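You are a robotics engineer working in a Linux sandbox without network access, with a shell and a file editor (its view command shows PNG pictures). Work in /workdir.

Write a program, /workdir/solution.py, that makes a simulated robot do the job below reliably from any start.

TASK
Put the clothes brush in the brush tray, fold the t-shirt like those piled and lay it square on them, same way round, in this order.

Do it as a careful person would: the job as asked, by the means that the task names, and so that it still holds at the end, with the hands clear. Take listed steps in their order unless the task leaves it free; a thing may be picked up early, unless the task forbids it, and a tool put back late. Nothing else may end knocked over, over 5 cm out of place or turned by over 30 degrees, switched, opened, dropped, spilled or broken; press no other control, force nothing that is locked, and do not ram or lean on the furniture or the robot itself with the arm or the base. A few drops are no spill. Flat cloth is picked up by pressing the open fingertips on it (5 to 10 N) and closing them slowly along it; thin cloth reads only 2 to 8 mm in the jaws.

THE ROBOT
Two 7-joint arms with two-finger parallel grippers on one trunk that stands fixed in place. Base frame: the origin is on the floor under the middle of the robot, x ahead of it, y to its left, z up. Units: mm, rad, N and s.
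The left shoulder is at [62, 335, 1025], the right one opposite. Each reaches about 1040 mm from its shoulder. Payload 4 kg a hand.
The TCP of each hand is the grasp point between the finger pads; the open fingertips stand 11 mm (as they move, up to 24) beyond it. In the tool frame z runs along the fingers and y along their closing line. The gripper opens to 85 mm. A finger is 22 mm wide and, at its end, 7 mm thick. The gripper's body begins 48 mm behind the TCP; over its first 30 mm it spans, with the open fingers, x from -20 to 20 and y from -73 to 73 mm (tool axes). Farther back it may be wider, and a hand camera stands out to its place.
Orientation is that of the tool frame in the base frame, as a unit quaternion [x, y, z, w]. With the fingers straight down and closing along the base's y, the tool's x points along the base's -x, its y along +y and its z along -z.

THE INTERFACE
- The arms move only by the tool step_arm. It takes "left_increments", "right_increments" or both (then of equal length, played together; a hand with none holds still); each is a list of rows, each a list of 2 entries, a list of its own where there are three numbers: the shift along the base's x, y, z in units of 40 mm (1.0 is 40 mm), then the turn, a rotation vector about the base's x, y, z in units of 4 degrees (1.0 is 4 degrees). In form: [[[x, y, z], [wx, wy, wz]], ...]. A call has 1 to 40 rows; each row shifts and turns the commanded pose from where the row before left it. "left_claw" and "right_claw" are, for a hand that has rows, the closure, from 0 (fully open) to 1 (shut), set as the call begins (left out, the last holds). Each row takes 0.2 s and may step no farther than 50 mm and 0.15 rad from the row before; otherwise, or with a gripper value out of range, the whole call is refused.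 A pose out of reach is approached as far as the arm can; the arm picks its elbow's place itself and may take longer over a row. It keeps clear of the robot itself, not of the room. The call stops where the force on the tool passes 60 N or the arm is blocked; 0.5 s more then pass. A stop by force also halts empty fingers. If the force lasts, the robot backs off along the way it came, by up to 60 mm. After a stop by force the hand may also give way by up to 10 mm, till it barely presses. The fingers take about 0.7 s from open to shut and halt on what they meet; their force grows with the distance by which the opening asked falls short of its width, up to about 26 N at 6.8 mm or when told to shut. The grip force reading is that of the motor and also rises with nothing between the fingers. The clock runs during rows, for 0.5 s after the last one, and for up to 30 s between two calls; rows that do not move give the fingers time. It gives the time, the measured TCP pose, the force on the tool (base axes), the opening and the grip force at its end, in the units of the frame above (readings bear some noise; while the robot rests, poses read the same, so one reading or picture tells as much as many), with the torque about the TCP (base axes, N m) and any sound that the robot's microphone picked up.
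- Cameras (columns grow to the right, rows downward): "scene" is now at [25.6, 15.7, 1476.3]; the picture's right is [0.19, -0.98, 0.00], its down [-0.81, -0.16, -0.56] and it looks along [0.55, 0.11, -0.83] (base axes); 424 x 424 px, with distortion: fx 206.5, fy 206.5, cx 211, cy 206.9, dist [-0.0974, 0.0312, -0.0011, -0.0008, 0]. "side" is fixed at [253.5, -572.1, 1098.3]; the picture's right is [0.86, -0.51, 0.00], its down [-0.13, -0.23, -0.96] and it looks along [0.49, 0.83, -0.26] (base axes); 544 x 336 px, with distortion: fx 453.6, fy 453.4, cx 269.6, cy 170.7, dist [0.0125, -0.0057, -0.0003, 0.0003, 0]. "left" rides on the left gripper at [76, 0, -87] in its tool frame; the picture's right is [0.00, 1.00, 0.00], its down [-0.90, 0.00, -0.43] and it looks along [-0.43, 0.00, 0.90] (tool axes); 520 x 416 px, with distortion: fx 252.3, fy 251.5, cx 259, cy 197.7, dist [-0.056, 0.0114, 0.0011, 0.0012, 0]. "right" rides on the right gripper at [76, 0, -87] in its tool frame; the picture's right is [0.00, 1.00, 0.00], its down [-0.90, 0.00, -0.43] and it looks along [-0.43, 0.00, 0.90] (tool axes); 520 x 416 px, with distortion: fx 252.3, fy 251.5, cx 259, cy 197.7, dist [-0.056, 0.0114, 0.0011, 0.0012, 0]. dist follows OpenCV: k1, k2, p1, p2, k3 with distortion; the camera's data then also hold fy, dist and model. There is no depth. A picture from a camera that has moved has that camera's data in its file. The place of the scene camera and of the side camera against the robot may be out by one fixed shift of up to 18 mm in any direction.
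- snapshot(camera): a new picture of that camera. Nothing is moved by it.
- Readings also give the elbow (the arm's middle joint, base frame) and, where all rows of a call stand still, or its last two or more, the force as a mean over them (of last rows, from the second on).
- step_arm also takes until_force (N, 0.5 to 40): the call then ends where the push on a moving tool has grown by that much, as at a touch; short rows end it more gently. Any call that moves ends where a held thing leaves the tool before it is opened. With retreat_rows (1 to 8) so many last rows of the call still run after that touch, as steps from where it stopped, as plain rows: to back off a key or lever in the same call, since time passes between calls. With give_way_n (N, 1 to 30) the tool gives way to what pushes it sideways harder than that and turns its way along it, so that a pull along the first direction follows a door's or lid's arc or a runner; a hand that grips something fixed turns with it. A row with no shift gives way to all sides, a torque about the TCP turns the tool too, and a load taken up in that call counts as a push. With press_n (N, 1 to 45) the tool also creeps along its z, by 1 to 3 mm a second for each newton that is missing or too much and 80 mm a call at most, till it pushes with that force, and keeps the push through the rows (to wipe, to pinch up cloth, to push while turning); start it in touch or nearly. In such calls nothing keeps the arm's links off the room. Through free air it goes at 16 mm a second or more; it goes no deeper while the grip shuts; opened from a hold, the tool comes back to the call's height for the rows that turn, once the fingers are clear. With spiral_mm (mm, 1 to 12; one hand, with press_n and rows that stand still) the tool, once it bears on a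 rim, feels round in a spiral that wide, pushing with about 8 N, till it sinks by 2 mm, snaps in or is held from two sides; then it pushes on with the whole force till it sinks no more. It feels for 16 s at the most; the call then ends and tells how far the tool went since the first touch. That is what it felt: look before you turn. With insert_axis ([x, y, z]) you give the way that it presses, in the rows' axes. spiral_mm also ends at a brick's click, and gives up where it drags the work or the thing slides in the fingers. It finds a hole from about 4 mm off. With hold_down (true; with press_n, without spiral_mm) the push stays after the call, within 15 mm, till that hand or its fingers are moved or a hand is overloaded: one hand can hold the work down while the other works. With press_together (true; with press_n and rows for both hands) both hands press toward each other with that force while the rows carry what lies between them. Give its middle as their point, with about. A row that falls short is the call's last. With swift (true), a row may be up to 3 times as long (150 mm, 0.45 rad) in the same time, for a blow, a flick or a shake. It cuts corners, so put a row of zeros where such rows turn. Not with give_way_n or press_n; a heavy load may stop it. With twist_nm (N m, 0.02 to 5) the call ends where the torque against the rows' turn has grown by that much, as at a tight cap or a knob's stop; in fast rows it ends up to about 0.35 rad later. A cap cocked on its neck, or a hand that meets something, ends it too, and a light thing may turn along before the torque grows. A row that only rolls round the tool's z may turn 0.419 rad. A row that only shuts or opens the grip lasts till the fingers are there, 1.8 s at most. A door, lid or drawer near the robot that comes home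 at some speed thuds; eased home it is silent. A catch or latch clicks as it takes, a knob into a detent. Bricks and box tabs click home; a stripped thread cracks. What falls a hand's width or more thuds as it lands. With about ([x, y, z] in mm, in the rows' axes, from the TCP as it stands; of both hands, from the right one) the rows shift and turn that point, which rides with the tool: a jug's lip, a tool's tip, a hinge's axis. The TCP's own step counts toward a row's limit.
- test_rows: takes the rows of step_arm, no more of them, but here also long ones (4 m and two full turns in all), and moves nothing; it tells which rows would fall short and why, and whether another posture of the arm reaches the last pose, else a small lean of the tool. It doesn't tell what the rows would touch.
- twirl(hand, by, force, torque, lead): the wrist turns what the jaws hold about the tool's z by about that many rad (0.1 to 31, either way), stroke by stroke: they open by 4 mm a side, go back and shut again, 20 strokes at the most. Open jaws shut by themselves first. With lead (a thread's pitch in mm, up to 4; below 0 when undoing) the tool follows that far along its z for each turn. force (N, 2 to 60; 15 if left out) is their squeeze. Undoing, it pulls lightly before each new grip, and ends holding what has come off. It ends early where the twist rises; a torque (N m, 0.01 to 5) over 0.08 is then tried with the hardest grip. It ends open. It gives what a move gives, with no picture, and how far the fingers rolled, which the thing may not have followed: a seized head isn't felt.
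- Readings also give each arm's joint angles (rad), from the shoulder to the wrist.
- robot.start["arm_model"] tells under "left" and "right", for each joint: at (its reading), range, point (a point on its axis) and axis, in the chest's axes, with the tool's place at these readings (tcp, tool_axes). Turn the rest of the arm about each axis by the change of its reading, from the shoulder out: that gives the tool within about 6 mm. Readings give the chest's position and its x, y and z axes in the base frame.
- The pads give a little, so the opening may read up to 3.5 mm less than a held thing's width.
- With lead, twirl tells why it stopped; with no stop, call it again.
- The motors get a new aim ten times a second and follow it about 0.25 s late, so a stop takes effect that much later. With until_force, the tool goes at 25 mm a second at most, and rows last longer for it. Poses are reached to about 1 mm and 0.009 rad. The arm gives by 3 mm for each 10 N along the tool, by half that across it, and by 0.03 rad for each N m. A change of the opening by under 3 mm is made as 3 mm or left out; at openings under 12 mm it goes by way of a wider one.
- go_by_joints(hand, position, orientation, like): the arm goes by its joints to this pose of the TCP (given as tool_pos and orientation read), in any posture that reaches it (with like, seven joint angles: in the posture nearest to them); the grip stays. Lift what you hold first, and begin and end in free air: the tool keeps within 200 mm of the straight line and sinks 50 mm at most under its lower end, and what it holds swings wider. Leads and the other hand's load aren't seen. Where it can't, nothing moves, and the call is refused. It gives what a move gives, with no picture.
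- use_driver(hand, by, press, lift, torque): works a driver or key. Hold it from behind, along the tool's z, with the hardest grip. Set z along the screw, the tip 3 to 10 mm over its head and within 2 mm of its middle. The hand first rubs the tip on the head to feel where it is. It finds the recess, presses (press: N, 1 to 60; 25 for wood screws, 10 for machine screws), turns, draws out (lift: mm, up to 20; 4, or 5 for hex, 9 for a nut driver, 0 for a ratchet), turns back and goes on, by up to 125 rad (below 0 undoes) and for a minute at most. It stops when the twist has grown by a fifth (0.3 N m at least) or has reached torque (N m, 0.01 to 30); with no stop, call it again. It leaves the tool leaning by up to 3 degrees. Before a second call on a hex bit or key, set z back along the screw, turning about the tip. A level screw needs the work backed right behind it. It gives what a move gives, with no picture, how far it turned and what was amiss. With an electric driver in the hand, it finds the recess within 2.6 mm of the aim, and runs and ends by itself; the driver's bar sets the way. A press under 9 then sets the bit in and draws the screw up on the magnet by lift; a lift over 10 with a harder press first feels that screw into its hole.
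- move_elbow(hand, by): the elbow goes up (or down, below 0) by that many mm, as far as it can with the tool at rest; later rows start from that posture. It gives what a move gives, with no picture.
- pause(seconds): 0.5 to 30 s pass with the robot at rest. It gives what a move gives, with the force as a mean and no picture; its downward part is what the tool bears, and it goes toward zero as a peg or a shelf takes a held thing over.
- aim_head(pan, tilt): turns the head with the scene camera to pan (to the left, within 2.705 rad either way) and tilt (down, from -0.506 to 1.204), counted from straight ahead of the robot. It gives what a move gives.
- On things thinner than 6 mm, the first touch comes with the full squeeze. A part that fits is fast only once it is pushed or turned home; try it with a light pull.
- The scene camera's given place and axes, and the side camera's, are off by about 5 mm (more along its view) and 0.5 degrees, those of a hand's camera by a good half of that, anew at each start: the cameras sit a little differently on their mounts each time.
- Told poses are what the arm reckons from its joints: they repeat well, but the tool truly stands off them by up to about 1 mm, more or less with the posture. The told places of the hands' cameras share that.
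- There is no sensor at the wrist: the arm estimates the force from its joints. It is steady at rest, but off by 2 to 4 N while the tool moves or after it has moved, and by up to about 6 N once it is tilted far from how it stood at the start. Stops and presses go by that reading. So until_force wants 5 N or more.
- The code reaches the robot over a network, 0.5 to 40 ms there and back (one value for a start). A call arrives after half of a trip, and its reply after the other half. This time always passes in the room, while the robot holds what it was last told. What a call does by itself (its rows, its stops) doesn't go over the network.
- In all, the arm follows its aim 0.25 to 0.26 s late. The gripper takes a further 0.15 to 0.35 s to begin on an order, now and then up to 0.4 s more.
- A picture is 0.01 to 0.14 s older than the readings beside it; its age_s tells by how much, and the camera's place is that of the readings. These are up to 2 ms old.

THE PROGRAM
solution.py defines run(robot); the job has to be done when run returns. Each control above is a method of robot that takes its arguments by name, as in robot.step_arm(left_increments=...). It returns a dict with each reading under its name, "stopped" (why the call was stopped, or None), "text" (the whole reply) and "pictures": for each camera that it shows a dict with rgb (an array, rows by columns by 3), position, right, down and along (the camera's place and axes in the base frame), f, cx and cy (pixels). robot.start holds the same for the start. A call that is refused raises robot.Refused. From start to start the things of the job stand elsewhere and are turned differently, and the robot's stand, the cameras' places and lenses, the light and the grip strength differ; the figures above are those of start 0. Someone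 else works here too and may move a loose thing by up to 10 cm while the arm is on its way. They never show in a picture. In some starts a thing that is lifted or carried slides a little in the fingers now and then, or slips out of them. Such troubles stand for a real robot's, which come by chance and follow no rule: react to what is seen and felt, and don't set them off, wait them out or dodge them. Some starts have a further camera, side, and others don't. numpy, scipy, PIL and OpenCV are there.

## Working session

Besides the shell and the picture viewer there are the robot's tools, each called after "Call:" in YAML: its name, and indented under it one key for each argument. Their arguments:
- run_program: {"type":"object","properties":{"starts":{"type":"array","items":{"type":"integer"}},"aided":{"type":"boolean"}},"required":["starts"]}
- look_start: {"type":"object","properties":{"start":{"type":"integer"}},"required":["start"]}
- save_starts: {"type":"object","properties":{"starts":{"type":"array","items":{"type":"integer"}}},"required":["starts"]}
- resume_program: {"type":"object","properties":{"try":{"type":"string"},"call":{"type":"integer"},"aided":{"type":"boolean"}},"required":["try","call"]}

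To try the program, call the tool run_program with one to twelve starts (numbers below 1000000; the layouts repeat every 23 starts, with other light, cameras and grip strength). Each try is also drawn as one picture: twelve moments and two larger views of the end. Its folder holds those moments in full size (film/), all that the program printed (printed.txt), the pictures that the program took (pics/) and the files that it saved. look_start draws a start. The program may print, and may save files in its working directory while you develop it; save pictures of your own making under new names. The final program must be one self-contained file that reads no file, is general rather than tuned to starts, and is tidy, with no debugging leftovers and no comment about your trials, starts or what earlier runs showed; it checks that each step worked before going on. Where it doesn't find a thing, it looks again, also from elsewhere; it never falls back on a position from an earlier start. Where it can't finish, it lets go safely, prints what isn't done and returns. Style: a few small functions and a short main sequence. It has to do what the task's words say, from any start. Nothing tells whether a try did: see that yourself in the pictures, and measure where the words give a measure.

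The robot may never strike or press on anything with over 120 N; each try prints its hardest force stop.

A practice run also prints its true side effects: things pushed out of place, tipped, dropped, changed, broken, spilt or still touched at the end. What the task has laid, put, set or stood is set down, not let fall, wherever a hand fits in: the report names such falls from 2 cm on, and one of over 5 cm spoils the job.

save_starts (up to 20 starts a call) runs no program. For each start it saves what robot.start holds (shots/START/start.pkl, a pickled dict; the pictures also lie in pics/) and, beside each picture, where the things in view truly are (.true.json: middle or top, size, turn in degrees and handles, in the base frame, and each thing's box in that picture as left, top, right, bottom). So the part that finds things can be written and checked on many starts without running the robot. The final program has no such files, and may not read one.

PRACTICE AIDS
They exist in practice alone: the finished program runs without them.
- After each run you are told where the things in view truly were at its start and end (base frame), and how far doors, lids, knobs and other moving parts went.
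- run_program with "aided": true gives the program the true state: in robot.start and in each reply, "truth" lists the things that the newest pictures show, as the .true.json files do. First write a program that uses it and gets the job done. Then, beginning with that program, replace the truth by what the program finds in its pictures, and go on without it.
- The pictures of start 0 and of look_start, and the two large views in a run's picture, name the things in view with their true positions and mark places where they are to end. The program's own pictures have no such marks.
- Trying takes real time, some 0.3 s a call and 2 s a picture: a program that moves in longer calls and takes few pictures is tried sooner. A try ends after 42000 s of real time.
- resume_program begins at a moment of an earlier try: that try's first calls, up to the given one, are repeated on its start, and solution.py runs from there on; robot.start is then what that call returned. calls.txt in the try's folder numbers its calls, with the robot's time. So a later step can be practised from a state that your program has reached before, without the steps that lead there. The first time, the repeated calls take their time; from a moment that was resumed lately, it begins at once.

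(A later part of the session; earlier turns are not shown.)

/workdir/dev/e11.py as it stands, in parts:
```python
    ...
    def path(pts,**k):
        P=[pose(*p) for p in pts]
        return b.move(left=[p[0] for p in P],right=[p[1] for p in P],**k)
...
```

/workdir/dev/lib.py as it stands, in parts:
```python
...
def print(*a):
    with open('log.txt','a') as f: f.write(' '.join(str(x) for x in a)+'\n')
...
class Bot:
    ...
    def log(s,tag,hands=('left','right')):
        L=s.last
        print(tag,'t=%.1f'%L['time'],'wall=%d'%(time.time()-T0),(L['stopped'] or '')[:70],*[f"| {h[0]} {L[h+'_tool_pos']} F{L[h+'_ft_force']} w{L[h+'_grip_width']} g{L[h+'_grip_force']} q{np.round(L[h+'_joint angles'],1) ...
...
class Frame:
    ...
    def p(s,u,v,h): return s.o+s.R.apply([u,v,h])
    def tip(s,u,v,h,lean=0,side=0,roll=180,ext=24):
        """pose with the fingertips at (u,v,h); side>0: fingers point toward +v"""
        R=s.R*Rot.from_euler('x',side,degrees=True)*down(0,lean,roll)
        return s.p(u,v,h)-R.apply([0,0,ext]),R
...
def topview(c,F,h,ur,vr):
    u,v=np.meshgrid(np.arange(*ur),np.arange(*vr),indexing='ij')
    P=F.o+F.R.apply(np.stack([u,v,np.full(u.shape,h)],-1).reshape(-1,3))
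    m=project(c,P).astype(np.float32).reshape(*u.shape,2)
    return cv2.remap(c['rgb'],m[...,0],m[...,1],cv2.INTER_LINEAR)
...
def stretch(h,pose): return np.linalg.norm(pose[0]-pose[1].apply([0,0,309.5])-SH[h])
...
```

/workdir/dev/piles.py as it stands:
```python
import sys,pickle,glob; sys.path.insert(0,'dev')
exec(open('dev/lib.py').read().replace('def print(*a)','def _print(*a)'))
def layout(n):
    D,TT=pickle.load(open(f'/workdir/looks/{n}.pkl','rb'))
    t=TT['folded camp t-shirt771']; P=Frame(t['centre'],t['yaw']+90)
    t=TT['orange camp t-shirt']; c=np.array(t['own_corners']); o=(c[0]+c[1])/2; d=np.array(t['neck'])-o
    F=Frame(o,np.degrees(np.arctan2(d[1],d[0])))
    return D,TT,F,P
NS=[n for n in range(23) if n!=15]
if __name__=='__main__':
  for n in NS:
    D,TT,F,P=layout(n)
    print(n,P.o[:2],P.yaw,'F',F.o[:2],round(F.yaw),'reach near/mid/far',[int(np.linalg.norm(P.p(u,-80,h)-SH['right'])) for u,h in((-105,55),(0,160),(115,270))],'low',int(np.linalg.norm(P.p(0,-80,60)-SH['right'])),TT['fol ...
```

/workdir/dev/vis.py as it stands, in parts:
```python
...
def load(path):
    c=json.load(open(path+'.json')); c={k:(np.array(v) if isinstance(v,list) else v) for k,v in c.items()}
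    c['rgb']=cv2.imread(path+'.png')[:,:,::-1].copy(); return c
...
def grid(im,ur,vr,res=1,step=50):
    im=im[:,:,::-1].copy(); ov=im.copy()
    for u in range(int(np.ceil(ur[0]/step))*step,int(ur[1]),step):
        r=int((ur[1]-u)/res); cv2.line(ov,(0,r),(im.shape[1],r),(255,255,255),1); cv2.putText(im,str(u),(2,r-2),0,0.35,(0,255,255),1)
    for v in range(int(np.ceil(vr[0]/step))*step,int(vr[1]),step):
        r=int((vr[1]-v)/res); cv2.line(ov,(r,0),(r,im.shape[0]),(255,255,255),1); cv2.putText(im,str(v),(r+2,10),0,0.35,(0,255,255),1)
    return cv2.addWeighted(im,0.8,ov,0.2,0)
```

```bash
cd /workdir; cat > /tmp/t.py <<'E'
import sys; sys.path.insert(0,'dev')
from piles import *
from vis import grid
def red(c):
    l=np.log(cv2.GaussianBlur(c['rgb'].astype(np.float32),(0,0),0.7)+4); r=l[...,0]-l[...,1]; y=l[...,1]-l[...,2]
    m=(abs(r-0.08)<0.22)&(y>0.08)&(l[...,1]>np.log(70)); return r-np.median(r[m]),y-np.median(y[m])
out=[]
for key,h,ur,vr in (('pile2',31,(-140,140),(-120,120)),('shirt',2,(-30,480),(-280,280)),('tray',28,(-120,120),(-80,80)),('brush',26,(-90,90),(-50,50))):
    acc=0
    for n in NS:
        D,TT,F,P=layout(n); c=dict(D[key]); r,y=red(c); c['rgb']=r if key!='tray' else -y
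        G={'pile2':P,'shirt':F,'brush':Frame(TT['clothes brush']['centre'],TT['clothes brush']['yaw']),'tray':Frame(TT['brush tray']['centre'],TT['brush tray']['yaw'])}[key]
        v=topview(c,G,h,ur,vr)
        acc=acc+({'brush':(v>0.12)&(v<0.4),'tray':v>0.4}.get(key,v>0.3))/len(NS)
    cs=cv2.findContours((acc>0.5).astype(np.uint8),cv2.RETR_LIST,cv2.CHAIN_APPROX_NONE)[0]
    for k in cs:
        if cv2.contourArea(k)>1000: print(key,[(int(p[0][1]+ur[0]),int(p[0][0]+vr[0])) for p in cv2.approxPolyDP(k,2,True)])
    im=grid(np.dstack([(acc*255).astype(np.uint8)[::-1,::-1]]*3),ur,vr); out.append(np.pad(im,((0,510-im.shape[0]),(0,0),(0,0))))
cv2.imwrite('pics/t.png',np.hstack(out))
for n in NS[::3]:
    D,TT,F,P=layout(n); T=Frame(TT['brush tray']['centre'],TT['brush tray']['yaw'])
    for key in ('right0','tray'):
        c=dict(D[key]); r,y=red(c); c['rgb']=y
        print(n,key,np.percentile(topview(c,T,28,(-85,85),(-45,45)),[5,50,95]).round(2),np.percentile(topview(c,F,0,(-120,-70),(-500,-300)),[5,50,95]).round(2))
E
python3 /tmp/t.py
```

```text
pile2 [(-67, -15), (-68, 21), (-55, 31), (-32, 40), (0, 22), (1, -15), (-5, -22), (-25, -34), (-37, -34), (-63, -20)]
pile2 [(-91, 60), (-86, 59), (-81, 50), (-81, 1), (-85, -3), (-81, -14), (-85, -17), (-85, -27), (-80, -47), (-84, -51), (-90, -50), (-95, -42), (-95, -16), (-91, -11), (-93, -2), (-90, 15), (-96, 25), (-96, 54)]
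pile2 [(-106, -78), (-95, -84), (-41, -86), (12, -91), (70, -92), (75, -88), (86, -87), (96, -61), (106, -49), (96, -6), (98, 25), (106, 47), (106, 55), (98, 63), (87, 88), (79, 92), (-19, 90), (-86, 85), (-100, 80), (-108, 66), (-111, 33), (-112, -59), (-110, -73)]
shirt [(268, -20), (266, 17), (271, 23), (302, 39), (333, 20), (334, -17), (321, -28), (298, -38)]
shirt [(4, -161), (61, -142), (95, -148), (104, -152), (114, -163), (122, -165), (257, -165), (261, -172), (249, -201), (253, -206), (334, -256), (344, -251), (396, -161), (433, -69), (445, -55), (436, -34), (432, -14), (433, 21), (438, 41), (445, 53), (434, 69), (391, 174), (354, 239), (341, 256), (334, 258), (250, 205), (249, 201), (261, 172), (257, 166), (114, 165), (64, 152), (47, 153), (16, 165), (4, 165), (1, 155), (0, 20), (1, -156)]
tray [(-87, -48), (85, -48), (86, 48), (-49, 50), (-89, 46), (-90, -24)]
brush [(-65, -10), (-63, -16), (-58, -19), (58, -19), (62, -15), (62, 15), (54, 20), (-59, 19), (-65, 10)]
0 right0 [-0.83 -0.73 -0.67] [-0.5  -0.48 -0.44]
0 tray [-0.79 -0.7  -0.61] [-0.1  -0.04  0.  ]
3 right0 [-0.79 -0.71 -0.63] [-0.48 -0.44 -0.41]
3 tray [-0.75 -0.67 -0.59] [-0.23 -0.07 -0.03]
6 right0 [-0.79 -0.7  -0.62] [-0.46 -0.43 -0.4 ]
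6 tray [-0.77 -0.68 -0.59] [-0.44 -0.23 -0.05]
9 right0 [-0.86 -0.76 -0.68] [-0.5  -0.46 -0.42]
9 tray [-0.84 -0.73 -0.65] [-0.46 -0.08  0.  ]
12 right0 [-0.81 -0.71 -0.61] [-0.48 -0.43 -0.37]
12 tray [-0.77 -0.7  -0.6 ] [-0.47 -0.2  -0.05]
16 right0 [-0.83 -0.74 -0.64] [-0.5  -0.44 -0.38]
16 tray [-0.8  -0.73 -0.61] [-0.45 -0.2  -0.  ]
19 right0 [-0.87 -0.72 -0.65] [-0.48 -0.43 -0.21]
19 tray [-0.79 -0.71 -0.63] [-0.42 -0.14 -0.05]
22 right0 [-0.78 -0.7  -0.65] [-0.49 -0.47 -0.43]
22 tray [-0.76 -0.69 -0.6 ] [-0.43 -0.2  -0.02]
```

View /workdir/pics/t.png

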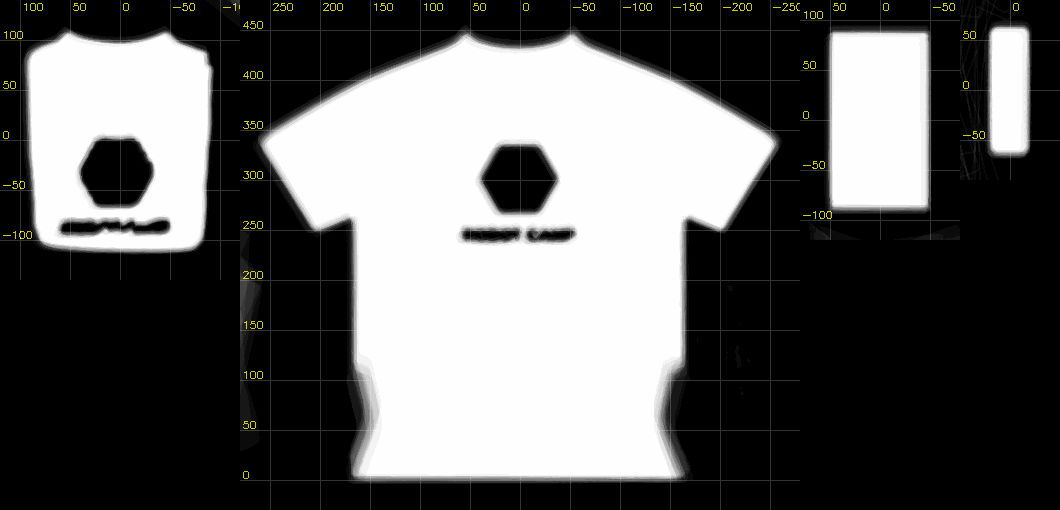

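```bash
cd /workdir; python3 - <<'E'
import pickle,numpy as np
for n in range(23):
    s=pickle.load(open(f'shots/{n}/start.pkl','rb'))
    print(n,s['left_tool_pos'],np.round(s['left_joint angles'],1).tolist(),s['right_tool_pos'],np.round(s['right_joint angles'],1).tolist(),list(s['pictures']))
print(s.keys())
E
grep -h "^move t=[4-7]\.[0-9] " runs/021_*/log.txt | cut -c1-200 | head -30
```

```text
0 [486.5, 395.2, 1058.4] [0.3, 0.3, 0.7, 1.5, -0.2, 1.4, -2.8] [452.9, -78.9, 1062.5] [0.3, 0.4, -0.4, 1.3, 0.1, 1.4, 2.4] ['scene', 'right', 'left', 'side']
1 [491.0, 233.6, 1063.7] [-0.3, 0.4, -0.9, 1.4, 0.3, 1.4, 2.6] [511.7, -182.9, 1009.3] [-0.2, 0.5, -0.8, 1.4, 0.4, 1.3, 2.5] ['scene', 'right', 'left', 'side']
2 [550.1, 300.5, 987.9] [-0.5, 0.7, -1.0, 1.4, 0.6, 1.4, 2.6] [521.1, -153.7, 1026.0] [-0.0, 0.5, -0.6, 1.3, 0.3, 1.4, 2.5] ['scene', 'right', 'left', 'side']
3 [476.2, 260.9, 1050.3] [-0.2, 0.3, -0.6, 1.5, 0.2, 1.4, 2.8] [500.4, -211.3, 997.8] [-0.3, 0.5, -0.9, 1.5, 0.4, 1.3, 2.5] ['scene', 'right', 'left', 'side']
4 [459.5, 289.4, 1052.4] [-0.7, 0.6, -1.4, 1.5, 0.5, 1.5, 2.5] [516.7, -168.6, 1044.3] [-0.1, 0.5, -0.7, 1.3, 0.3, 1.4, 2.5] ['scene', 'right', 'left', 'side']
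5 [422.2, 182.4, 1077.3] [-0.4, 0.4, -1.1, 1.5, 0.3, 1.5, 2.4] [504.0, -203.0, 1007.0] [-0.3, 0.6, -0.9, 1.5, 0.5, 1.3, 2.5] ['scene', 'right', 'left', 'side']
6 [508.0, 326.6, 1013.7] [0.6, 0.5, 0.9, 1.5, -0.4, 1.3, -2.8] [442.7, -124.5, 1041.5] [-0.0, 0.4, -0.7, 1.5, 0.3, 1.4, 2.4] ['scene', 'right', 'left', 'side']
7 [543.3, 349.4, 1000.1] [-0.6, 0.7, -1.1, 1.4, 0.6, 1.4, 2.7] [520.7, -154.8, 1001.4] [-0.0, 0.6, -0.7, 1.4, 0.4, 1.3, 2.5] ['scene', 'right', 'left', 'side']
8 [488.8, 238.8, 1042.0] [-0.5, 0.6, -1.2, 1.5, 0.6, 1.5, 2.4] [512.0, -181.8, 1043.7] [-0.2, 0.5, -0.9, 1.3, 0.4, 1.5, 2.5] ['scene', 'right', 'left', 'side']
9 [469.0, 274.8, 1026.3] [-0.3, 0.3, -0.6, 1.6, 0.2, 1.3, 2.8] [504.1, -202.8, 1037.3] [-0.3, 0.5, -0.9, 1.4, 0.4, 1.4, 2.5] ['scene', 'right', 'left', 'side']
10 [448.9, 306.8, 1041.6] [-0.8, 0.6, -1.5, 1.6, 0.6, 1.5, 2.4] [374.1, -44.7, 1037.2] [0.6, 0.3, -0.1, 1.5, 0.0, 1.3, 2.4] ['scene', 'right', 'left', 'side']
11 [487.7, 240.4, 1021.3] [-0.4, 0.5, -0.8, 1.5, 0.3, 1.3, 2.6] [506.4, -196.2, 1029.4] [-0.2, 0.5, -0.7, 1.4, 0.3, 1.4, 2.6] ['scene', 'right', 'left', 'side']
12 [479.2, 256.3, 993.6] [-0.3, 0.4, -0.7, 1.6, 0.3, 1.2, 2.7] [444.7, -116.2, 1039.4] [0.1, 0.4, -0.6, 1.5, 0.2, 1.4, 2.4] ['scene', 'right', 'left', 'side']
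13 [480.9, 253.1, 1019.0] [-0.2, 0.4, -0.5, 1.6, 0.2, 1.3, 2.8] [518.2, -164.2, 997.5] [-0.1, 0.6, -0.7, 1.4, 0.4, 1.3, 2.5] ['scene', 'right', 'left', 'side']
14 [489.7, 235.8, 991.3] [-0.3, 0.4, -0.7, 1.6, 0.3, 1.2, 2.7] [487.1, -240.7, 1019.7] [-0.5, 0.6, -1.2, 1.5, 0.5, 1.4, 2.4] ['scene', 'right', 'left', 'side']
15 [472.8, 267.8, 1031.8] [-0.3, 0.3, -0.6, 1.6, 0.2, 1.3, 2.8] [429.5, -164.3, 1074.5] [-0.1, 0.3, -0.7, 1.5, 0.2, 1.4, 2.5] ['scene', 'right', 'left', 'side']
16 [554.2, 293.2, 975.5] [-0.5, 0.7, -1.0, 1.4, 0.6, 1.4, 2.6] [493.5, -227.5, 1045.2] [-0.4, 0.5, -1.1, 1.4, 0.5, 1.4, 2.5] ['scene', 'right', 'left', 'side']
17 [507.8, 193.0, 1007.4] [-0.2, 0.5, -0.8, 1.4, 0.4, 1.3, 2.5] [515.6, -171.3, 983.3] [-0.2, 0.6, -0.8, 1.4, 0.4, 1.3, 2.4] ['scene', 'right', 'left', 'side']
18 [494.2, 226.7, 991.1] [-0.4, 0.6, -1.0, 1.6, 0.5, 1.3, 2.5] [520.4, -156.9, 1006.7] [-0.1, 0.6, -0.8, 1.4, 0.4, 1.4, 2.5] ['scene', 'right', 'left', 'side']
19 [490.7, 234.0, 1066.1] [-0.5, 0.6, -1.2, 1.4, 0.5, 1.5, 2.5] [513.2, -180.5, 972.7] [-0.2, 0.6, -0.8, 1.5, 0.4, 1.3, 2.5] ['scene', 'right', 'left', 'side']
20 [519.3, 350.3, 1006.7] [0.5, 0.5, 0.8, 1.5, -0.3, 1.3, -2.8] [509.7, -187.0, 1038.5] [-0.1, 0.5, -0.7, 1.4, 0.3, 1.4, 2.6] ['scene', 'right', 'left', 'side']
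21 [478.5, 257.1, 997.8] [-0.5, 0.5, -1.0, 1.6, 0.5, 1.3, 2.5] [489.2, -236.8, 1058.1] [-0.5, 0.5, -1.1, 1.4, 0.5, 1.5, 2.5] ['scene', 'right', 'left', 'side']
22 [457.0, 294.1, 1043.8] [2.3, -0.8, 1.4, 1.6, 0.8, 1.7, 2.2] [449.7, -94.1, 1032.6] [0.2, 0.4, -0.5, 1.4, 0.2, 1.3, 2.4] ['scene', 'right', 'left', 'side']
dict_keys(['stopped', 'text', 'time', 'left_tool_pos', 'left_orientation', 'left_ft_force', 'left_moment', 'left_grip_width', 'left_grip_force', 'left_joint angles', 'left_elbow', 'right_tool_pos', 'right_orientation', 'right_ft_force', 'right_moment', 'right_grip_width', 'right_grip_force', 'right_joint angles', 'right_elbow', 'chest position', 'chest axes', 'head pan, tilt', 'pictures', 'arm_model'])
move t=4.8 wall=6  | l [516.0, 588.3, 1043.2] F[0.9, -1.2, 1.7] w85.2 g0.0 q[-1.3, 0.7, -1.3, 1.4, 0.7, 1.3, -0.3]
move t=6.8 wall=9  | r [685.7, 75.4, 912.3] F[-0.3, 0.3, -1.3] w62.4 g0.1 q[0.9, 1.1, 1.0, 0.7, -0.8, 1.3, -0.1]
move t=5.4 wall=8  | l [559.9, 656.0, 1043.2] F[2.5, -0.4, -0.2] w85.2 g0.1 q[-0.2, 0.6, 0.8, 1.2, -0.6, 1.3, 0.8]
move t=7.5 wall=12  | r [684.3, 129.3, 912.2] F[-1.9, -0.6, -0.3] w62.4 g0.0 q[1.0, 1.2, 1.2, 0.7, -1.0, 1.3, -0.5]
move t=4.9 wall=7  | l [595.4, 458.2, 1042.4] F[0.7, 0.6, -0.5] w85.0 g0.0 q[0.5, 0.7, 1.5, 1.4, -0.9, 1.4, 0.8]
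move t=6.4 wall=10  | r [663.9, -102.0, 913.4] F[-0.2, 1.1, -2.4] w62.4 g0.0 q[0.9, 0.9, 1.1, 1.3, -0.9, 1.2, 0.1]
move t=5.9 wall=7  | l [585.2, 524.0, 1043.4] F[-0.5, -2.3, 1.7] w85.1 g0.0 q[0.3, 0.7, 1.4, 1.4, -0.9, 1.4, 0.9]
move t=7.5 wall=9  | r [616.3, -1.2, 913.2] F[-0.5, 0.3, -1.7] w62.3 g0.1 q[1.1, 1.0, 1.2, 1.3, -0.9, 1.2, 0.2]
move t=6.5 wall=6  | l [647.0, 470.8, 1043.1] F[2.0, 0.0, -1.7] w85.2 g0.0 q[0.3, 0.9, 1.5, 1.2, -1.1, 1.6, 0.9]
move t=5.9 wall=8  | l [648.5, 532.0, 1043.0] F[-1.1, 1.2, 1.1] w85.1 g0.1 q[0.1, 0.8, 1.2, 1.1, -0.9, 1.5, 0.9]
move t=7.2 wall=11  | r [618.8, -27.0, 912.7] F[-0.9, 0.3, 0.4] w62.3 g0.0 q[1.1, 1.0, 1.3, 1.2, -0.9, 1.2, -0.1]
move t=5.6 wall=6  | l [580.1, 458.8, 1043.2] F[-0.8, -1.6, -0.6] w85.2 g0.0 q[0.5, 0.6, 1.2, 1.5, -0.7, 1.3, 0.7]
move t=7.1 wall=10  | r [658.2, -69.0, 913.0] F[-0.8, 0.7, 1.0] w62.4 g0.2 q[1.0, 1.1, 1.5, 1.2, -1.2, 1.4, 0.3]
move t=4.8 wall=7  | l [575.7, 480.4, 1043.3] F[0.2, 0.2, -0.4] w85.1 g0.2 q[0.4, 0.6, 1.3, 1.5, -0.8, 1.3, 0.7]
move t=6.6 wall=10  | r [670.3, -89.3, 913.2] F[-0.6, 0.1, -0.6] w62.4 g0.0 q[0.9, 1.0, 1.2, 1.2, -0.9, 1.2, 0.1]
move t=5.8 wall=7  | l [527.0, 595.8, 1043.1] F[-0.5, -0.5, -0.8] w85.3 g0.2 q[2.0, -0.5, 2.4, 1.4, 0.3, 1.1, 0.1]
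move t=7.6 wall=9  | r [670.8, 39.2, 912.5] F[0.1, -1.0, 1.4] w62.4 g0.0 q[1.0, 1.2, 1.4, 0.8, -1.1, 1.4, -0.3]
move t=5.7 wall=8  | l [587.7, 501.9, 1043.3] F[-1.7, 0.0, 0.8] w85.1 g0.0 q[0.3, 0.6, 1.2, 1.4, -0.7, 1.3, 0.7]
move t=7.3 wall=11  | r [630.3, -45.8, 913.0] F[-0.2, 2.1, 2.0] w62.4 g0.0 q[1.0, 1.0, 1.3, 1.3, -1.1, 1.3, 0.7]
move t=4.7 wall=5  | l [543.5, 524.7, 1042.8] F[-1.3, -1.4, -0.9] w85.2 g0.0 q[-1.2, 0.8, -1.6, 1.5, 1.0, 1.4, -0.6]
move t=6.3 wall=8  | r [622.7, -42.5, 912.7] F[0.8, 0.1, 1.4] w62.5 g0.1 q[1.0, 0.9, 1.0, 1.3, -0.9, 1.1, 0.5]
move t=7.9 wall=11  | r [622.1, -41.9, 773.7] F[-1.1, 1.2, 1.9] w62.5 g0.1 q[0.9, 1.0, 0.9, 1.5, -1.1, 0.8, 0.6]
move t=5.0 wall=6  | l [588.2, 524.3, 1043.1] F[-0.2, 0.3, 0.0] w85.3 g0.1 q[0.2, 0.6, 1.1, 1.4, -0.7, 1.3, 0.8]
move t=7.5 wall=10  | r [596.9, -42.6, 914.1] F[1.0, -0.4, -0.1] w62.3 g0.0 q[1.1, 0.9, 1.1, 1.4, -0.8, 1.1, 0.3]
```

```bash
cd /workdir; mkdir -p src; cat > src/a_head.py <<'E'
"""Put the clothes brush in its tray, fold the t-shirt and lay it on the pile.

Lengths are in mm and angles in degrees. Each thing has a frame on the table:
u runs along it (for a shirt, toward the collar), v to its left, h upward.
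"""
from collections import namedtuple

import cv2
import numpy as np
from scipy.spatial.transform import Rotation

TABLE_Z = 740.0
HANDS = ("left", "right")
SHOULDER = {"left": np.array([62, 335, 1025]), "right": np.array([62, -335, 1025])}
WRIST_BEHIND_TCP = 309.5
WRIST_RANGE = (275, 712)
FULL_OPENING = 85


class NotDone(Exception):
    """A step has failed and can't be put right."""


def turn(axis, degrees):
    return Rotation.from_euler(axis, degrees, degrees=True)


class Frame:
    """A place and a heading on the table top."""

    def __init__(self, origin, yaw):
        self.origin = np.array([origin[0], origin[1], TABLE_Z])
        self.yaw = (yaw + 180) % 360 - 180
        self.axes = turn("z", yaw)

    def point(self, u, v=0, h=0):
        return self.origin + np.stack(np.broadcast_arrays(u, v, h), -1) @ self.axes.as_matrix().T

    def local(self, point):
        return self.axes.inv().apply(point - self.origin)

    def distance(self, other):
        return np.linalg.norm(other.origin - self.origin)

    def toward(self, other, share):
        return Frame(self.origin + (other.origin - self.origin) * share,
                     self.yaw + (other.yaw - self.yaw) * share)


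E
cat > src/b_see.py <<'E'
# ---------------------------------------------------------------- seeing

# Half of a symmetric outline as (u, v), its height, and the u of the print on it.
Shape = namedtuple("Shape", "name colour half_outline height logo")
BRUSH = Shape("brush", "wood", [(-64, 20), (64, 20)], 24, None)
TRAY = Shape("tray", "blue", [(-88, 48), (88, 48)], 24, None)
SHIRT = Shape("t-shirt", "cloth", [(0, 166), (262, 166), (249, 203), (338, 257), (403, 146),
                                   (445, 54), (433, 20)], 2, 300)
STRIP = Shape("folded strip", "cloth", [(0, 83), (425, 83), (443, 54), (431, 20)], 6, 300)
PILE = Shape("pile", "cloth", [(-111, 65), (-100, 83), (86, 91), (106, 52), (97, 20)], 31, -33)


def colour_mask(picture, colour):
    """Tell colours by their ratios against the table's, whatever the light."""
    level = np.log(cv2.GaussianBlur(picture["rgb"].astype(np.float32), (0, 0), 0.7) + 4)
    red, yellow = level[..., 0] - level[..., 1], level[..., 1] - level[..., 2]
    table = (abs(red - 0.08) < 0.22) & (yellow > 0.05) & (level[..., 1] > np.median(level[..., 1]))
    if table.any():
        red, yellow = red - np.median(red[table]), yellow - np.median(yellow[table])
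    return {"cloth": red > 0.33,
            "wood": (red > 0.12) & (red < 0.38) & (yellow > 0.05),
            "blue": yellow < -0.54}[colour]


def top_view(picture, colour, points):
    """For points in the base frame: 1 where the colour shows, -1 where not, 0 out of view."""
    rays = points - picture["position"]
    depth = np.maximum(rays @ picture["along"], 1)
    x, y = rays @ picture["right"] / depth, rays @ picture["down"] / depth
    k1, k2, p1, p2, k3 = picture.get("dist", [0] * 5)
    r2 = np.minimum(x * x + y * y, 3)
    radial = 1 + k1 * r2 + k2 * r2 ** 2 + k3 * r2 ** 3
    x, y = (x * radial + 2 * p1 * x * y + p2 * (r2 + 2 * x * x),
            y * radial + 2 * p2 * x * y + p1 * (r2 + 2 * y * y))
    cols = np.where(r2 < 3, picture["f"] * x + picture["cx"], -9)
    rows = np.where(r2 < 3, picture.get("fy", picture["f"]) * y + picture["cy"], -9)
    signs = colour_mask(picture, colour).astype(np.float32) * 2 - 1
    return cv2.remap(signs, cols.astype(np.float32), rows.astype(np.float32), cv2.INTER_LINEAR)


def template(shape, yaw, cell, half):
    """The shape, turned by yaw, as weights: positive within it, negative in a band round it."""
    outline = np.array(shape.half_outline + [(u, -v) for u, v in shape.half_outline[::-1]])
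    frame = Frame((0, 0), yaw)

    def pixels(u, v):
        return np.round((frame.point(u, v)[..., 1::-1] / cell + half) * 16).astype(np.int32)

    inside = cv2.fillPoly(np.zeros((2 * half + 1,) * 2, np.uint8), [pixels(*outline.T)], 1, shift=4)
    if shape.logo is not None:
        cv2.circle(inside, pixels(shape.logo, 0).tolist(), int(35 / cell * 16), 0, -1, shift=4)
    depth = cv2.distanceTransform(inside, cv2.DIST_L2, 5) * cell
    gap = cv2.distanceTransform(1 - inside, cv2.DIST_L2, 5) * cell
    within, band = np.minimum(depth, 10), np.minimum(gap, 10) * (gap < 22)
    return (within / within.sum() - band / band.sum()) / 2


def best_match(picture, shape, centre, reach, yaws, cell):
    """The best fit (1 is perfect) within reach of centre, and the shape's frame there."""
    half = int((np.linalg.norm(shape.half_outline, axis=1).max() + 25) / cell)
    steps = np.arange(-(reach // cell) - half, reach // cell + half + 1) * cell
    grid = Frame(centre, 0).point(steps[:, None], steps, shape.height)
    view = top_view(picture, shape.colour, grid)
    fits = []
    for yaw in yaws:
        scores = cv2.matchTemplate(view, template(shape, yaw, cell, half), cv2.TM_CCORR)
        _, score, _, (col, row) = cv2.minMaxLoc(scores)
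        fits.append((score, Frame(grid[row + half, col + half], yaw)))
    return max(fits, key=lambda fit: fit[0])


def locate(picture, shape, least=0.7):
    """The frame of the shape wherever it shows on the table, or None."""
    span = 90 if shape.logo is None else 180
    _, rough = best_match(picture, shape, (650, 200), 720, range(-span, span, 6), 6)
    score, frame = best_match(picture, shape, rough.origin, 24, rough.yaw + np.arange(-6, 6.1, 0.5), 1)
    locate.score = score
    return frame if score > least else None


E
cat > /tmp/p.py <<'E'
import sys,time; sys.path.insert(0,'dev')
import piles
exec(open('src/a_head.py').read()+open('src/b_see.py').read())
R={}
for n in piles.NS:
    D,TT,F,P=piles.layout(n)
    tr={'t-shirt':Frame(F.o,F.yaw),'pile':Frame(P.o,P.yaw),'brush':Frame(TT['clothes brush']['centre'],TT['clothes brush']['yaw']),'tray':Frame(TT['brush tray']['centre'],TT['brush tray']['yaw'])}
    for key,sh in (('right0',BRUSH),('right0',TRAY),('brush',BRUSH),('tray',TRAY),('tray',BRUSH),('left0',SHIRT),('left0',PILE),('shirt',SHIRT),('pile2',PILE),('scene0',BRUSH),('scene0',TRAY),('scene0',PILE),('scene0',SHIRT),('pile2',BRUSH),('pile2',TRAY),('right0',PILE)):
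        t=time.time(); f=locate(D[key],sh,-1); T=tr[sh.name]
        R.setdefault((key,sh.name),[]).append([*T.local(f.origin)[:2],f.yaw-T.yaw,locate.score,time.time()-t])
np.set_printoptions(precision=2,suppress=True,linewidth=200)
for k,v in R.items():
    v=np.array(v); print(k,'min',v.min(0),'med',np.median(v,0),'max',v.max(0))
E
python3 /tmp/p.py
```

```text
('right0', 'brush') min [ -6.86 -11.31  -3.5    0.9    0.08] med [-1.85 -0.74 -0.25  0.98  0.09] max [5.89 5.26 2.   0.99 0.11]
('right0', 'tray') min [-5.33 -3.9  -1.    0.99  0.12] med [-0.44  1.08  0.    0.99  0.13] max [6.59 7.18 0.5  1.   0.15]
('brush', 'brush') min [-4.95 -3.   -2.5   0.95  0.08] med [-0.73  0.    0.    0.99  0.09] max [4.99 6.17 1.   1.   0.1 ]
('tray', 'tray') min [-4.34 -3.01 -1.    0.98  0.11] med [-0.33 -0.29  0.    0.99  0.13] max [5.05 7.36 1.   1.   0.15]
('tray', 'brush') min [ -5.37 -12.58  -6.     0.28   0.07] med [ 0.26 -3.94  0.    0.96  0.09] max [45.66  3.33 79.    0.98  0.1 ]
('left0', 't-shirt') min [-3.4  -1.32 -0.64  0.95  0.81] med [ 0.89  2.52 -0.15  0.97  0.99] max [6.63 8.87 0.58 0.98 1.12]
('left0', 'pile') min [-8.77 -3.99 -2.5   0.8   0.17] med [-2.49  0.61 -0.75  0.91  0.21] max [3.   7.16 1.5  0.93 0.24]
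('shirt', 't-shirt') min [-3.95 -5.7  -0.57  0.95  0.76] med [ 0.75  0.58 -0.09  0.97  0.99] max [5.48 6.65 0.58 0.97 1.11]
('pile2', 'pile') min [-3.82 -1.82 -1.5   0.92  0.18] med [-0.19  0.92  0.    0.94  0.21] max [4.13 5.83 1.   0.94 0.23]
('scene0', 'brush') min [ -40.64  -14.49 -107.      0.77    0.08] med [ 1.62  0.52 -0.25  0.93  0.09] max [ 24.16 597.46   4.     0.96   0.1 ]
('scene0', 'tray') min [ -5.98 -19.95  -3.     0.78   0.12] med [ 5.89  1.24 -0.5   0.89  0.13] max [20.84 21.89  3.    0.97  0.15]
('scene0', 'pile') min [-43.38 -16.34 -95.5    0.64   0.18] med [-2.15  0.36 -1.25  0.68  0.2 ] max [13.6  27.65  3.5   0.75  0.23]
('scene0', 't-shirt') min [ -8.06 -13.35  -0.76   0.92   0.83] med [7.65 1.29 0.19 0.97 0.96] max [33.55 22.85  0.89  0.98  1.11]
('pile2', 'brush') min [-627.79  163.15 -104.5     0.2     0.08] med [ 62.7  658.46 -74.     0.2    0.09] max [626.05 970.85  86.5    0.2    0.1 ]
('pile2', 'tray') min [-644.94  219.36 -129.5     0.17    0.12] med [-185.19  694.96  -61.25    0.18    0.13] max [733.28 977.3   95.5    0.43   0.15]
('right0', 'pile') min [-317.64 -528.22 -206.      0.45    0.18] med [ -43.9  -467.67 -176.25    0.46    0.2 ] max [ 126.47 -313.67  197.5     0.51    0.23]
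```

```bash
cd /workdir; cat > src/c_move.py <<'E'
# ---------------------------------------------------------------- moving

def hand_pose(frame, u, v, h, lean=0, side=0, opening=0):
    """The TCP pose with the fingertips at (u, v, h), pointing by lean toward +u, by side toward +v."""
    axes = frame.axes * turn("x", side) * turn("y", -lean) * turn("x", 180)
    beyond = np.interp(opening, [0, 42, 65, 85], [24, 22.6, 18, 11])
    return frame.point(u, v, h) - axes.apply([0, 0, beyond]), axes


def first_in_reach(hand, poses):
    for position, axes in poses:
        wrist = position - axes.apply([0, 0, WRIST_BEHIND_TCP])
        if WRIST_RANGE[0] < np.linalg.norm(wrist - SHOULDER[hand]) < WRIST_RANGE[1]:
            return position, axes
    raise NotDone(f"the {hand} hand can't reach its work")


def eased(hand, pose):
    """The pose, swung about the fingertips toward the shoulder as far as the arm needs."""
    position, axes = pose
    fingers = axes.apply([0, 0, 24])
    axis = np.cross(fingers, position - SHOULDER[hand])
    swings = Rotation.from_rotvec(np.outer(np.arange(0, 1.4, 0.01), axis / np.linalg.norm(axis)))
    return first_in_reach(hand, ((position + fingers - s.apply(fingers), s * axes) for s in swings))


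class Arms:
    """Moves the hands through poses and keeps the newest readings."""

    def __init__(self, robot):
        self.robot, self.reading = robot, robot.start
        self.aim = {hand: self.pose(hand) for hand in HANDS}
        self.camera_shift = {hand: np.zeros(3) for hand in HANDS}

    def pose(self, hand):
        return (np.array(self.reading[f"{hand}_tool_pos"], float),
                Rotation.from_quat(self.reading[f"{hand}_orientation"]))

    def opening(self, hand):
        return self.reading[f"{hand}_grip_width"]

    def picture(self, hand):
        picture = dict(self.robot.snapshot(camera=hand)["pictures"][hand])
        picture["position"] = picture["position"] + self.pose(hand)[1].apply(self.camera_shift[hand])
        return picture

    def rows(self, ways, step, turn_step):
        """Rows of step_arm that take the hands together through their lists of poses."""
        rows, before = {hand: [] for hand in ways}, [self.aim[hand] for hand in ways]
        for poses in zip(*ways.values()):
            legs = [(b[0] - a[0], (b[1] * a[1].inv()).as_rotvec()) for a, b in zip(before, poses)]
            count = 1 + int(max(max(np.linalg.norm(shift) / step, np.linalg.norm(twist) / turn_step)
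                                for shift, twist in legs))
            for hand, (shift, twist) in zip(ways, legs):
                rows[hand] += [[(shift / count / 40).tolist(), np.degrees(twist / count / 4).tolist()]] * count
            before = poses
        return rows

    def move(self, ways, step=48, turn_step=0.13, opening=None, checked=True, **options):
        """Move; False if the robot stopped early, at a touch or because it lost what it held."""
        rows = self.rows(ways, step, turn_step)
        if opening is not None:
            options.update({f"{hand}_claw": 1 - opening / FULL_OPENING for hand in ways})
        for first in range(0, max(map(len, rows.values())), 40):
            part = {f"{hand}_increments": rows[hand][first:first + 40] for hand in ways}
            self.reading = self.robot.step_arm(**part, **options)
            if self.reading["stopped"]:
                break
        checked = checked and not self.reading["stopped"]
        for hand, poses in ways.items():
            miss = np.linalg.norm(self.pose(hand)[0] - poses[-1][0])
            self.aim[hand] = poses[-1] if checked and miss < 8 else self.pose(hand)
        if checked and any(np.linalg.norm(self.aim[hand][0] - ways[hand][-1][0]) > 20 for hand in ways):
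            raise NotDone("an arm fell short of its pose")
        return not self.reading["stopped"]

    def grip(self, hands, opening, rows=1, **options):
        self.move({hand: [self.aim[hand]] * rows for hand in hands},
                  opening=opening, checked=not options, **options)

    def rise(self, hands, by, step=30):
        """Go straight up. A press leaves the robot's aim too deep, so the pose is read anew."""
        return self.move({hand: [(self.aim[hand][0] + [0, 0, by], self.aim[hand][1])] for hand in hands},
                         step, checked=False)


# ---------------------------------------------------------------- finding

# Where each hand overlooks its side of the table, as (y, heading), and a roomy posture for the first.
LOOKOUTS = {"left": [(440, 0), (250, 0), (620, 20)], "right": [(-200, 0), (-380, -10), (-150, 35)]}
POSTURE = {"left": [0.0, 0.0, 0.2, 1.6, 0.0, 0.8, 0.0], "right": [0.8, 0.4, 0.6, 1.8, -0.6, 0.8, 0.5]}


def lookout_pose(y, heading):
    return hand_pose(Frame((485, y), heading), 0, 0, 370, lean=40)


def close_view(hand, shape, frame, heading):
    """The pose that holds the hand's camera over a thing, or as near to that as the arm gets."""
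    middle = frame.point(np.mean([min(shape.half_outline)[0], max(shape.half_outline)[0]]))
    height = 280 if shape.colour == "cloth" else 170
    spots = (middle + (SHOULDER[hand] - middle) * share for share in np.arange(0, 0.5, 0.01))
    return first_in_reach(hand, (hand_pose(Frame(spot, heading), -45, 0, height, lean=30) for spot in spots))


def find(arms, hand, shape, near=None):
    """Look closely at a thing; if it isn't near its last place, search from the lookouts."""
    lookouts = list(LOOKOUTS[hand])
    for _ in range(8):
        if not near and not lookouts:
            break
        pose = close_view(hand, shape, near, near.yaw) if near else lookout_pose(*lookouts.pop(0))
        arms.move({hand: [pose]}, opening=FULL_OPENING)
        seen = locate(arms.picture(hand), shape)
        if seen and near and seen.distance(near) < 30:
            return seen
        near = seen
    raise NotDone(f"the {shape.name} can't be found")


def calibrate_camera(arms, hand, shape):
    """See a thing under two headings: the mismatch tells how far the camera sits off its place."""
    frame, views = find(arms, hand, shape), []
    for heading in (-35, 65):
        arms.move({hand: [close_view(hand, shape, frame, heading)]})
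        views.append((locate(arms.picture(hand), shape), turn("z", heading).as_matrix()[:2, :2]))
    (first, first_turn), (second, second_turn) = views
    if first and second and first.distance(second) < 25:
        shift = second_turn @ np.linalg.solve(second_turn - first_turn, (first.origin - second.origin)[:2])
        arms.camera_shift[hand] = arms.pose(hand)[1].inv().apply([*shift, 0])
    return frame


def get_ready(arms):
    """Turn both hands' cameras outward, with room for every joint."""
    for hand in HANDS[::-1]:
        position, axes = lookout_pose(*LOOKOUTS[hand][0])
        arms.reading = arms.robot.go_by_joints(hand=hand, position=position.tolist(),
                                               orientation=axes.as_quat().tolist(), like=POSTURE[hand])
        arms.aim[hand] = arms.pose(hand)


E
cat > src/d_brush.py <<'E'
# ---------------------------------------------------------------- the brush

def brush_pose(frame, h, lean):
    return hand_pose(frame, 0, 0, h, lean)


def pick_brush(arms, brush, lean):
    """Take the brush by its sides, if it still lies there. True if it is in the hand."""
    arms.move({"right": [brush_pose(brush, 90, lean)]})
    seen = locate(arms.picture("right"), BRUSH)
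    if not seen or seen.distance(brush) > 8:
        return False
    arms.move({"right": [brush_pose(brush, 55, lean)]}, step=15, opening=62)
    arms.move({"right": [brush_pose(brush, 11, lean)]}, step=10, until_force=8)
    arms.grip(["right"], 0)
    return 22 < arms.opening("right") < 48


def set_brush_down(arms, place, lean):
    """Carry the brush low to a place and lower it till it touches. False if it lands on something high."""
    grasp_z = arms.pose("right")[0][2]
    if arms.rise(["right"], 42) and arms.move({"right": [brush_pose(place, 53, lean)]}, step=30):
        arms.move({"right": [brush_pose(place, 9, lean)]}, step=5, until_force=5)
        return arms.pose("right")[0][2] < grasp_z + 20
    return True


def stow_brush(arms):
    tray, brush = calibrate_camera(arms, "right", TRAY), None
    for _ in range(6):
        brush = find(arms, "right", BRUSH, brush or tray)
        tray = find(arms, "right", TRAY, tray)
        if all(abs(tray.local(brush.point([-60, 60]))).max(0) < [80, 30, 1]):
            arms.move({"right": [lookout_pose(*LOOKOUTS["right"][0])]})
            return
        lean = 20
        if pick_brush(arms, brush, lean) and not set_brush_down(arms, tray, lean):
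            set_brush_down(arms, brush, lean)
        arms.grip(["right"], 50)
        arms.rise(["right"], 80)
    raise NotDone("the brush doesn't stay in its tray")


E
python3 - <<'E'
import sys,os; os.chdir('/workdir'); sys.path.insert(0,'dev')
import piles
from piles import *
for n in NS:
    D,TT,F,P=layout(n); o=[]
    for k in ('clothes brush','brush tray'):
        B=Frame(TT[k]['centre'],TT[k]['yaw'])
        o.append([int(stretch('right',B.tip(0,0,h,l))) for l in (15,25) for h in (11,90)])
    print(n,o)
E
```

```text
0 [[674, 684, 623, 631], [621, 632, 567, 576]]
1 [[589, 601, 549, 559], [567, 579, 514, 525]]
2 [[592, 603, 538, 548], [524, 537, 470, 482]]
3 [[560, 572, 504, 515], [590, 602, 536, 546]]
4 [[582, 593, 535, 545], [565, 578, 510, 520]]
5 [[563, 576, 517, 527], [543, 555, 489, 499]]
6 [[554, 567, 499, 510], [567, 579, 513, 523]]
7 [[575, 587, 543, 553], [544, 557, 494, 505]]
8 [[535, 548, 482, 493], [543, 556, 500, 511]]
9 [[533, 545, 490, 501], [575, 587, 527, 537]]
10 [[726, 735, 690, 698], [586, 598, 536, 546]]
11 [[575, 587, 526, 536], [587, 599, 540, 550]]
12 [[598, 609, 545, 555], [578, 590, 530, 540]]
13 [[574, 586, 523, 533], [520, 533, 473, 485]]
14 [[589, 601, 534, 544], [607, 618, 571, 580]]
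16 [[632, 643, 589, 598], [502, 515, 447, 459]]
17 [[563, 575, 512, 522], [527, 540, 477, 488]]
18 [[576, 588, 535, 545], [515, 528, 465, 477]]
19 [[578, 590, 526, 536], [594, 605, 552, 561]]
20 [[548, 561, 498, 508], [559, 571, 503, 513]]
21 [[584, 596, 535, 545], [548, 561, 495, 506]]
22 [[657, 667, 619, 627], [576, 588, 521, 531]]
```

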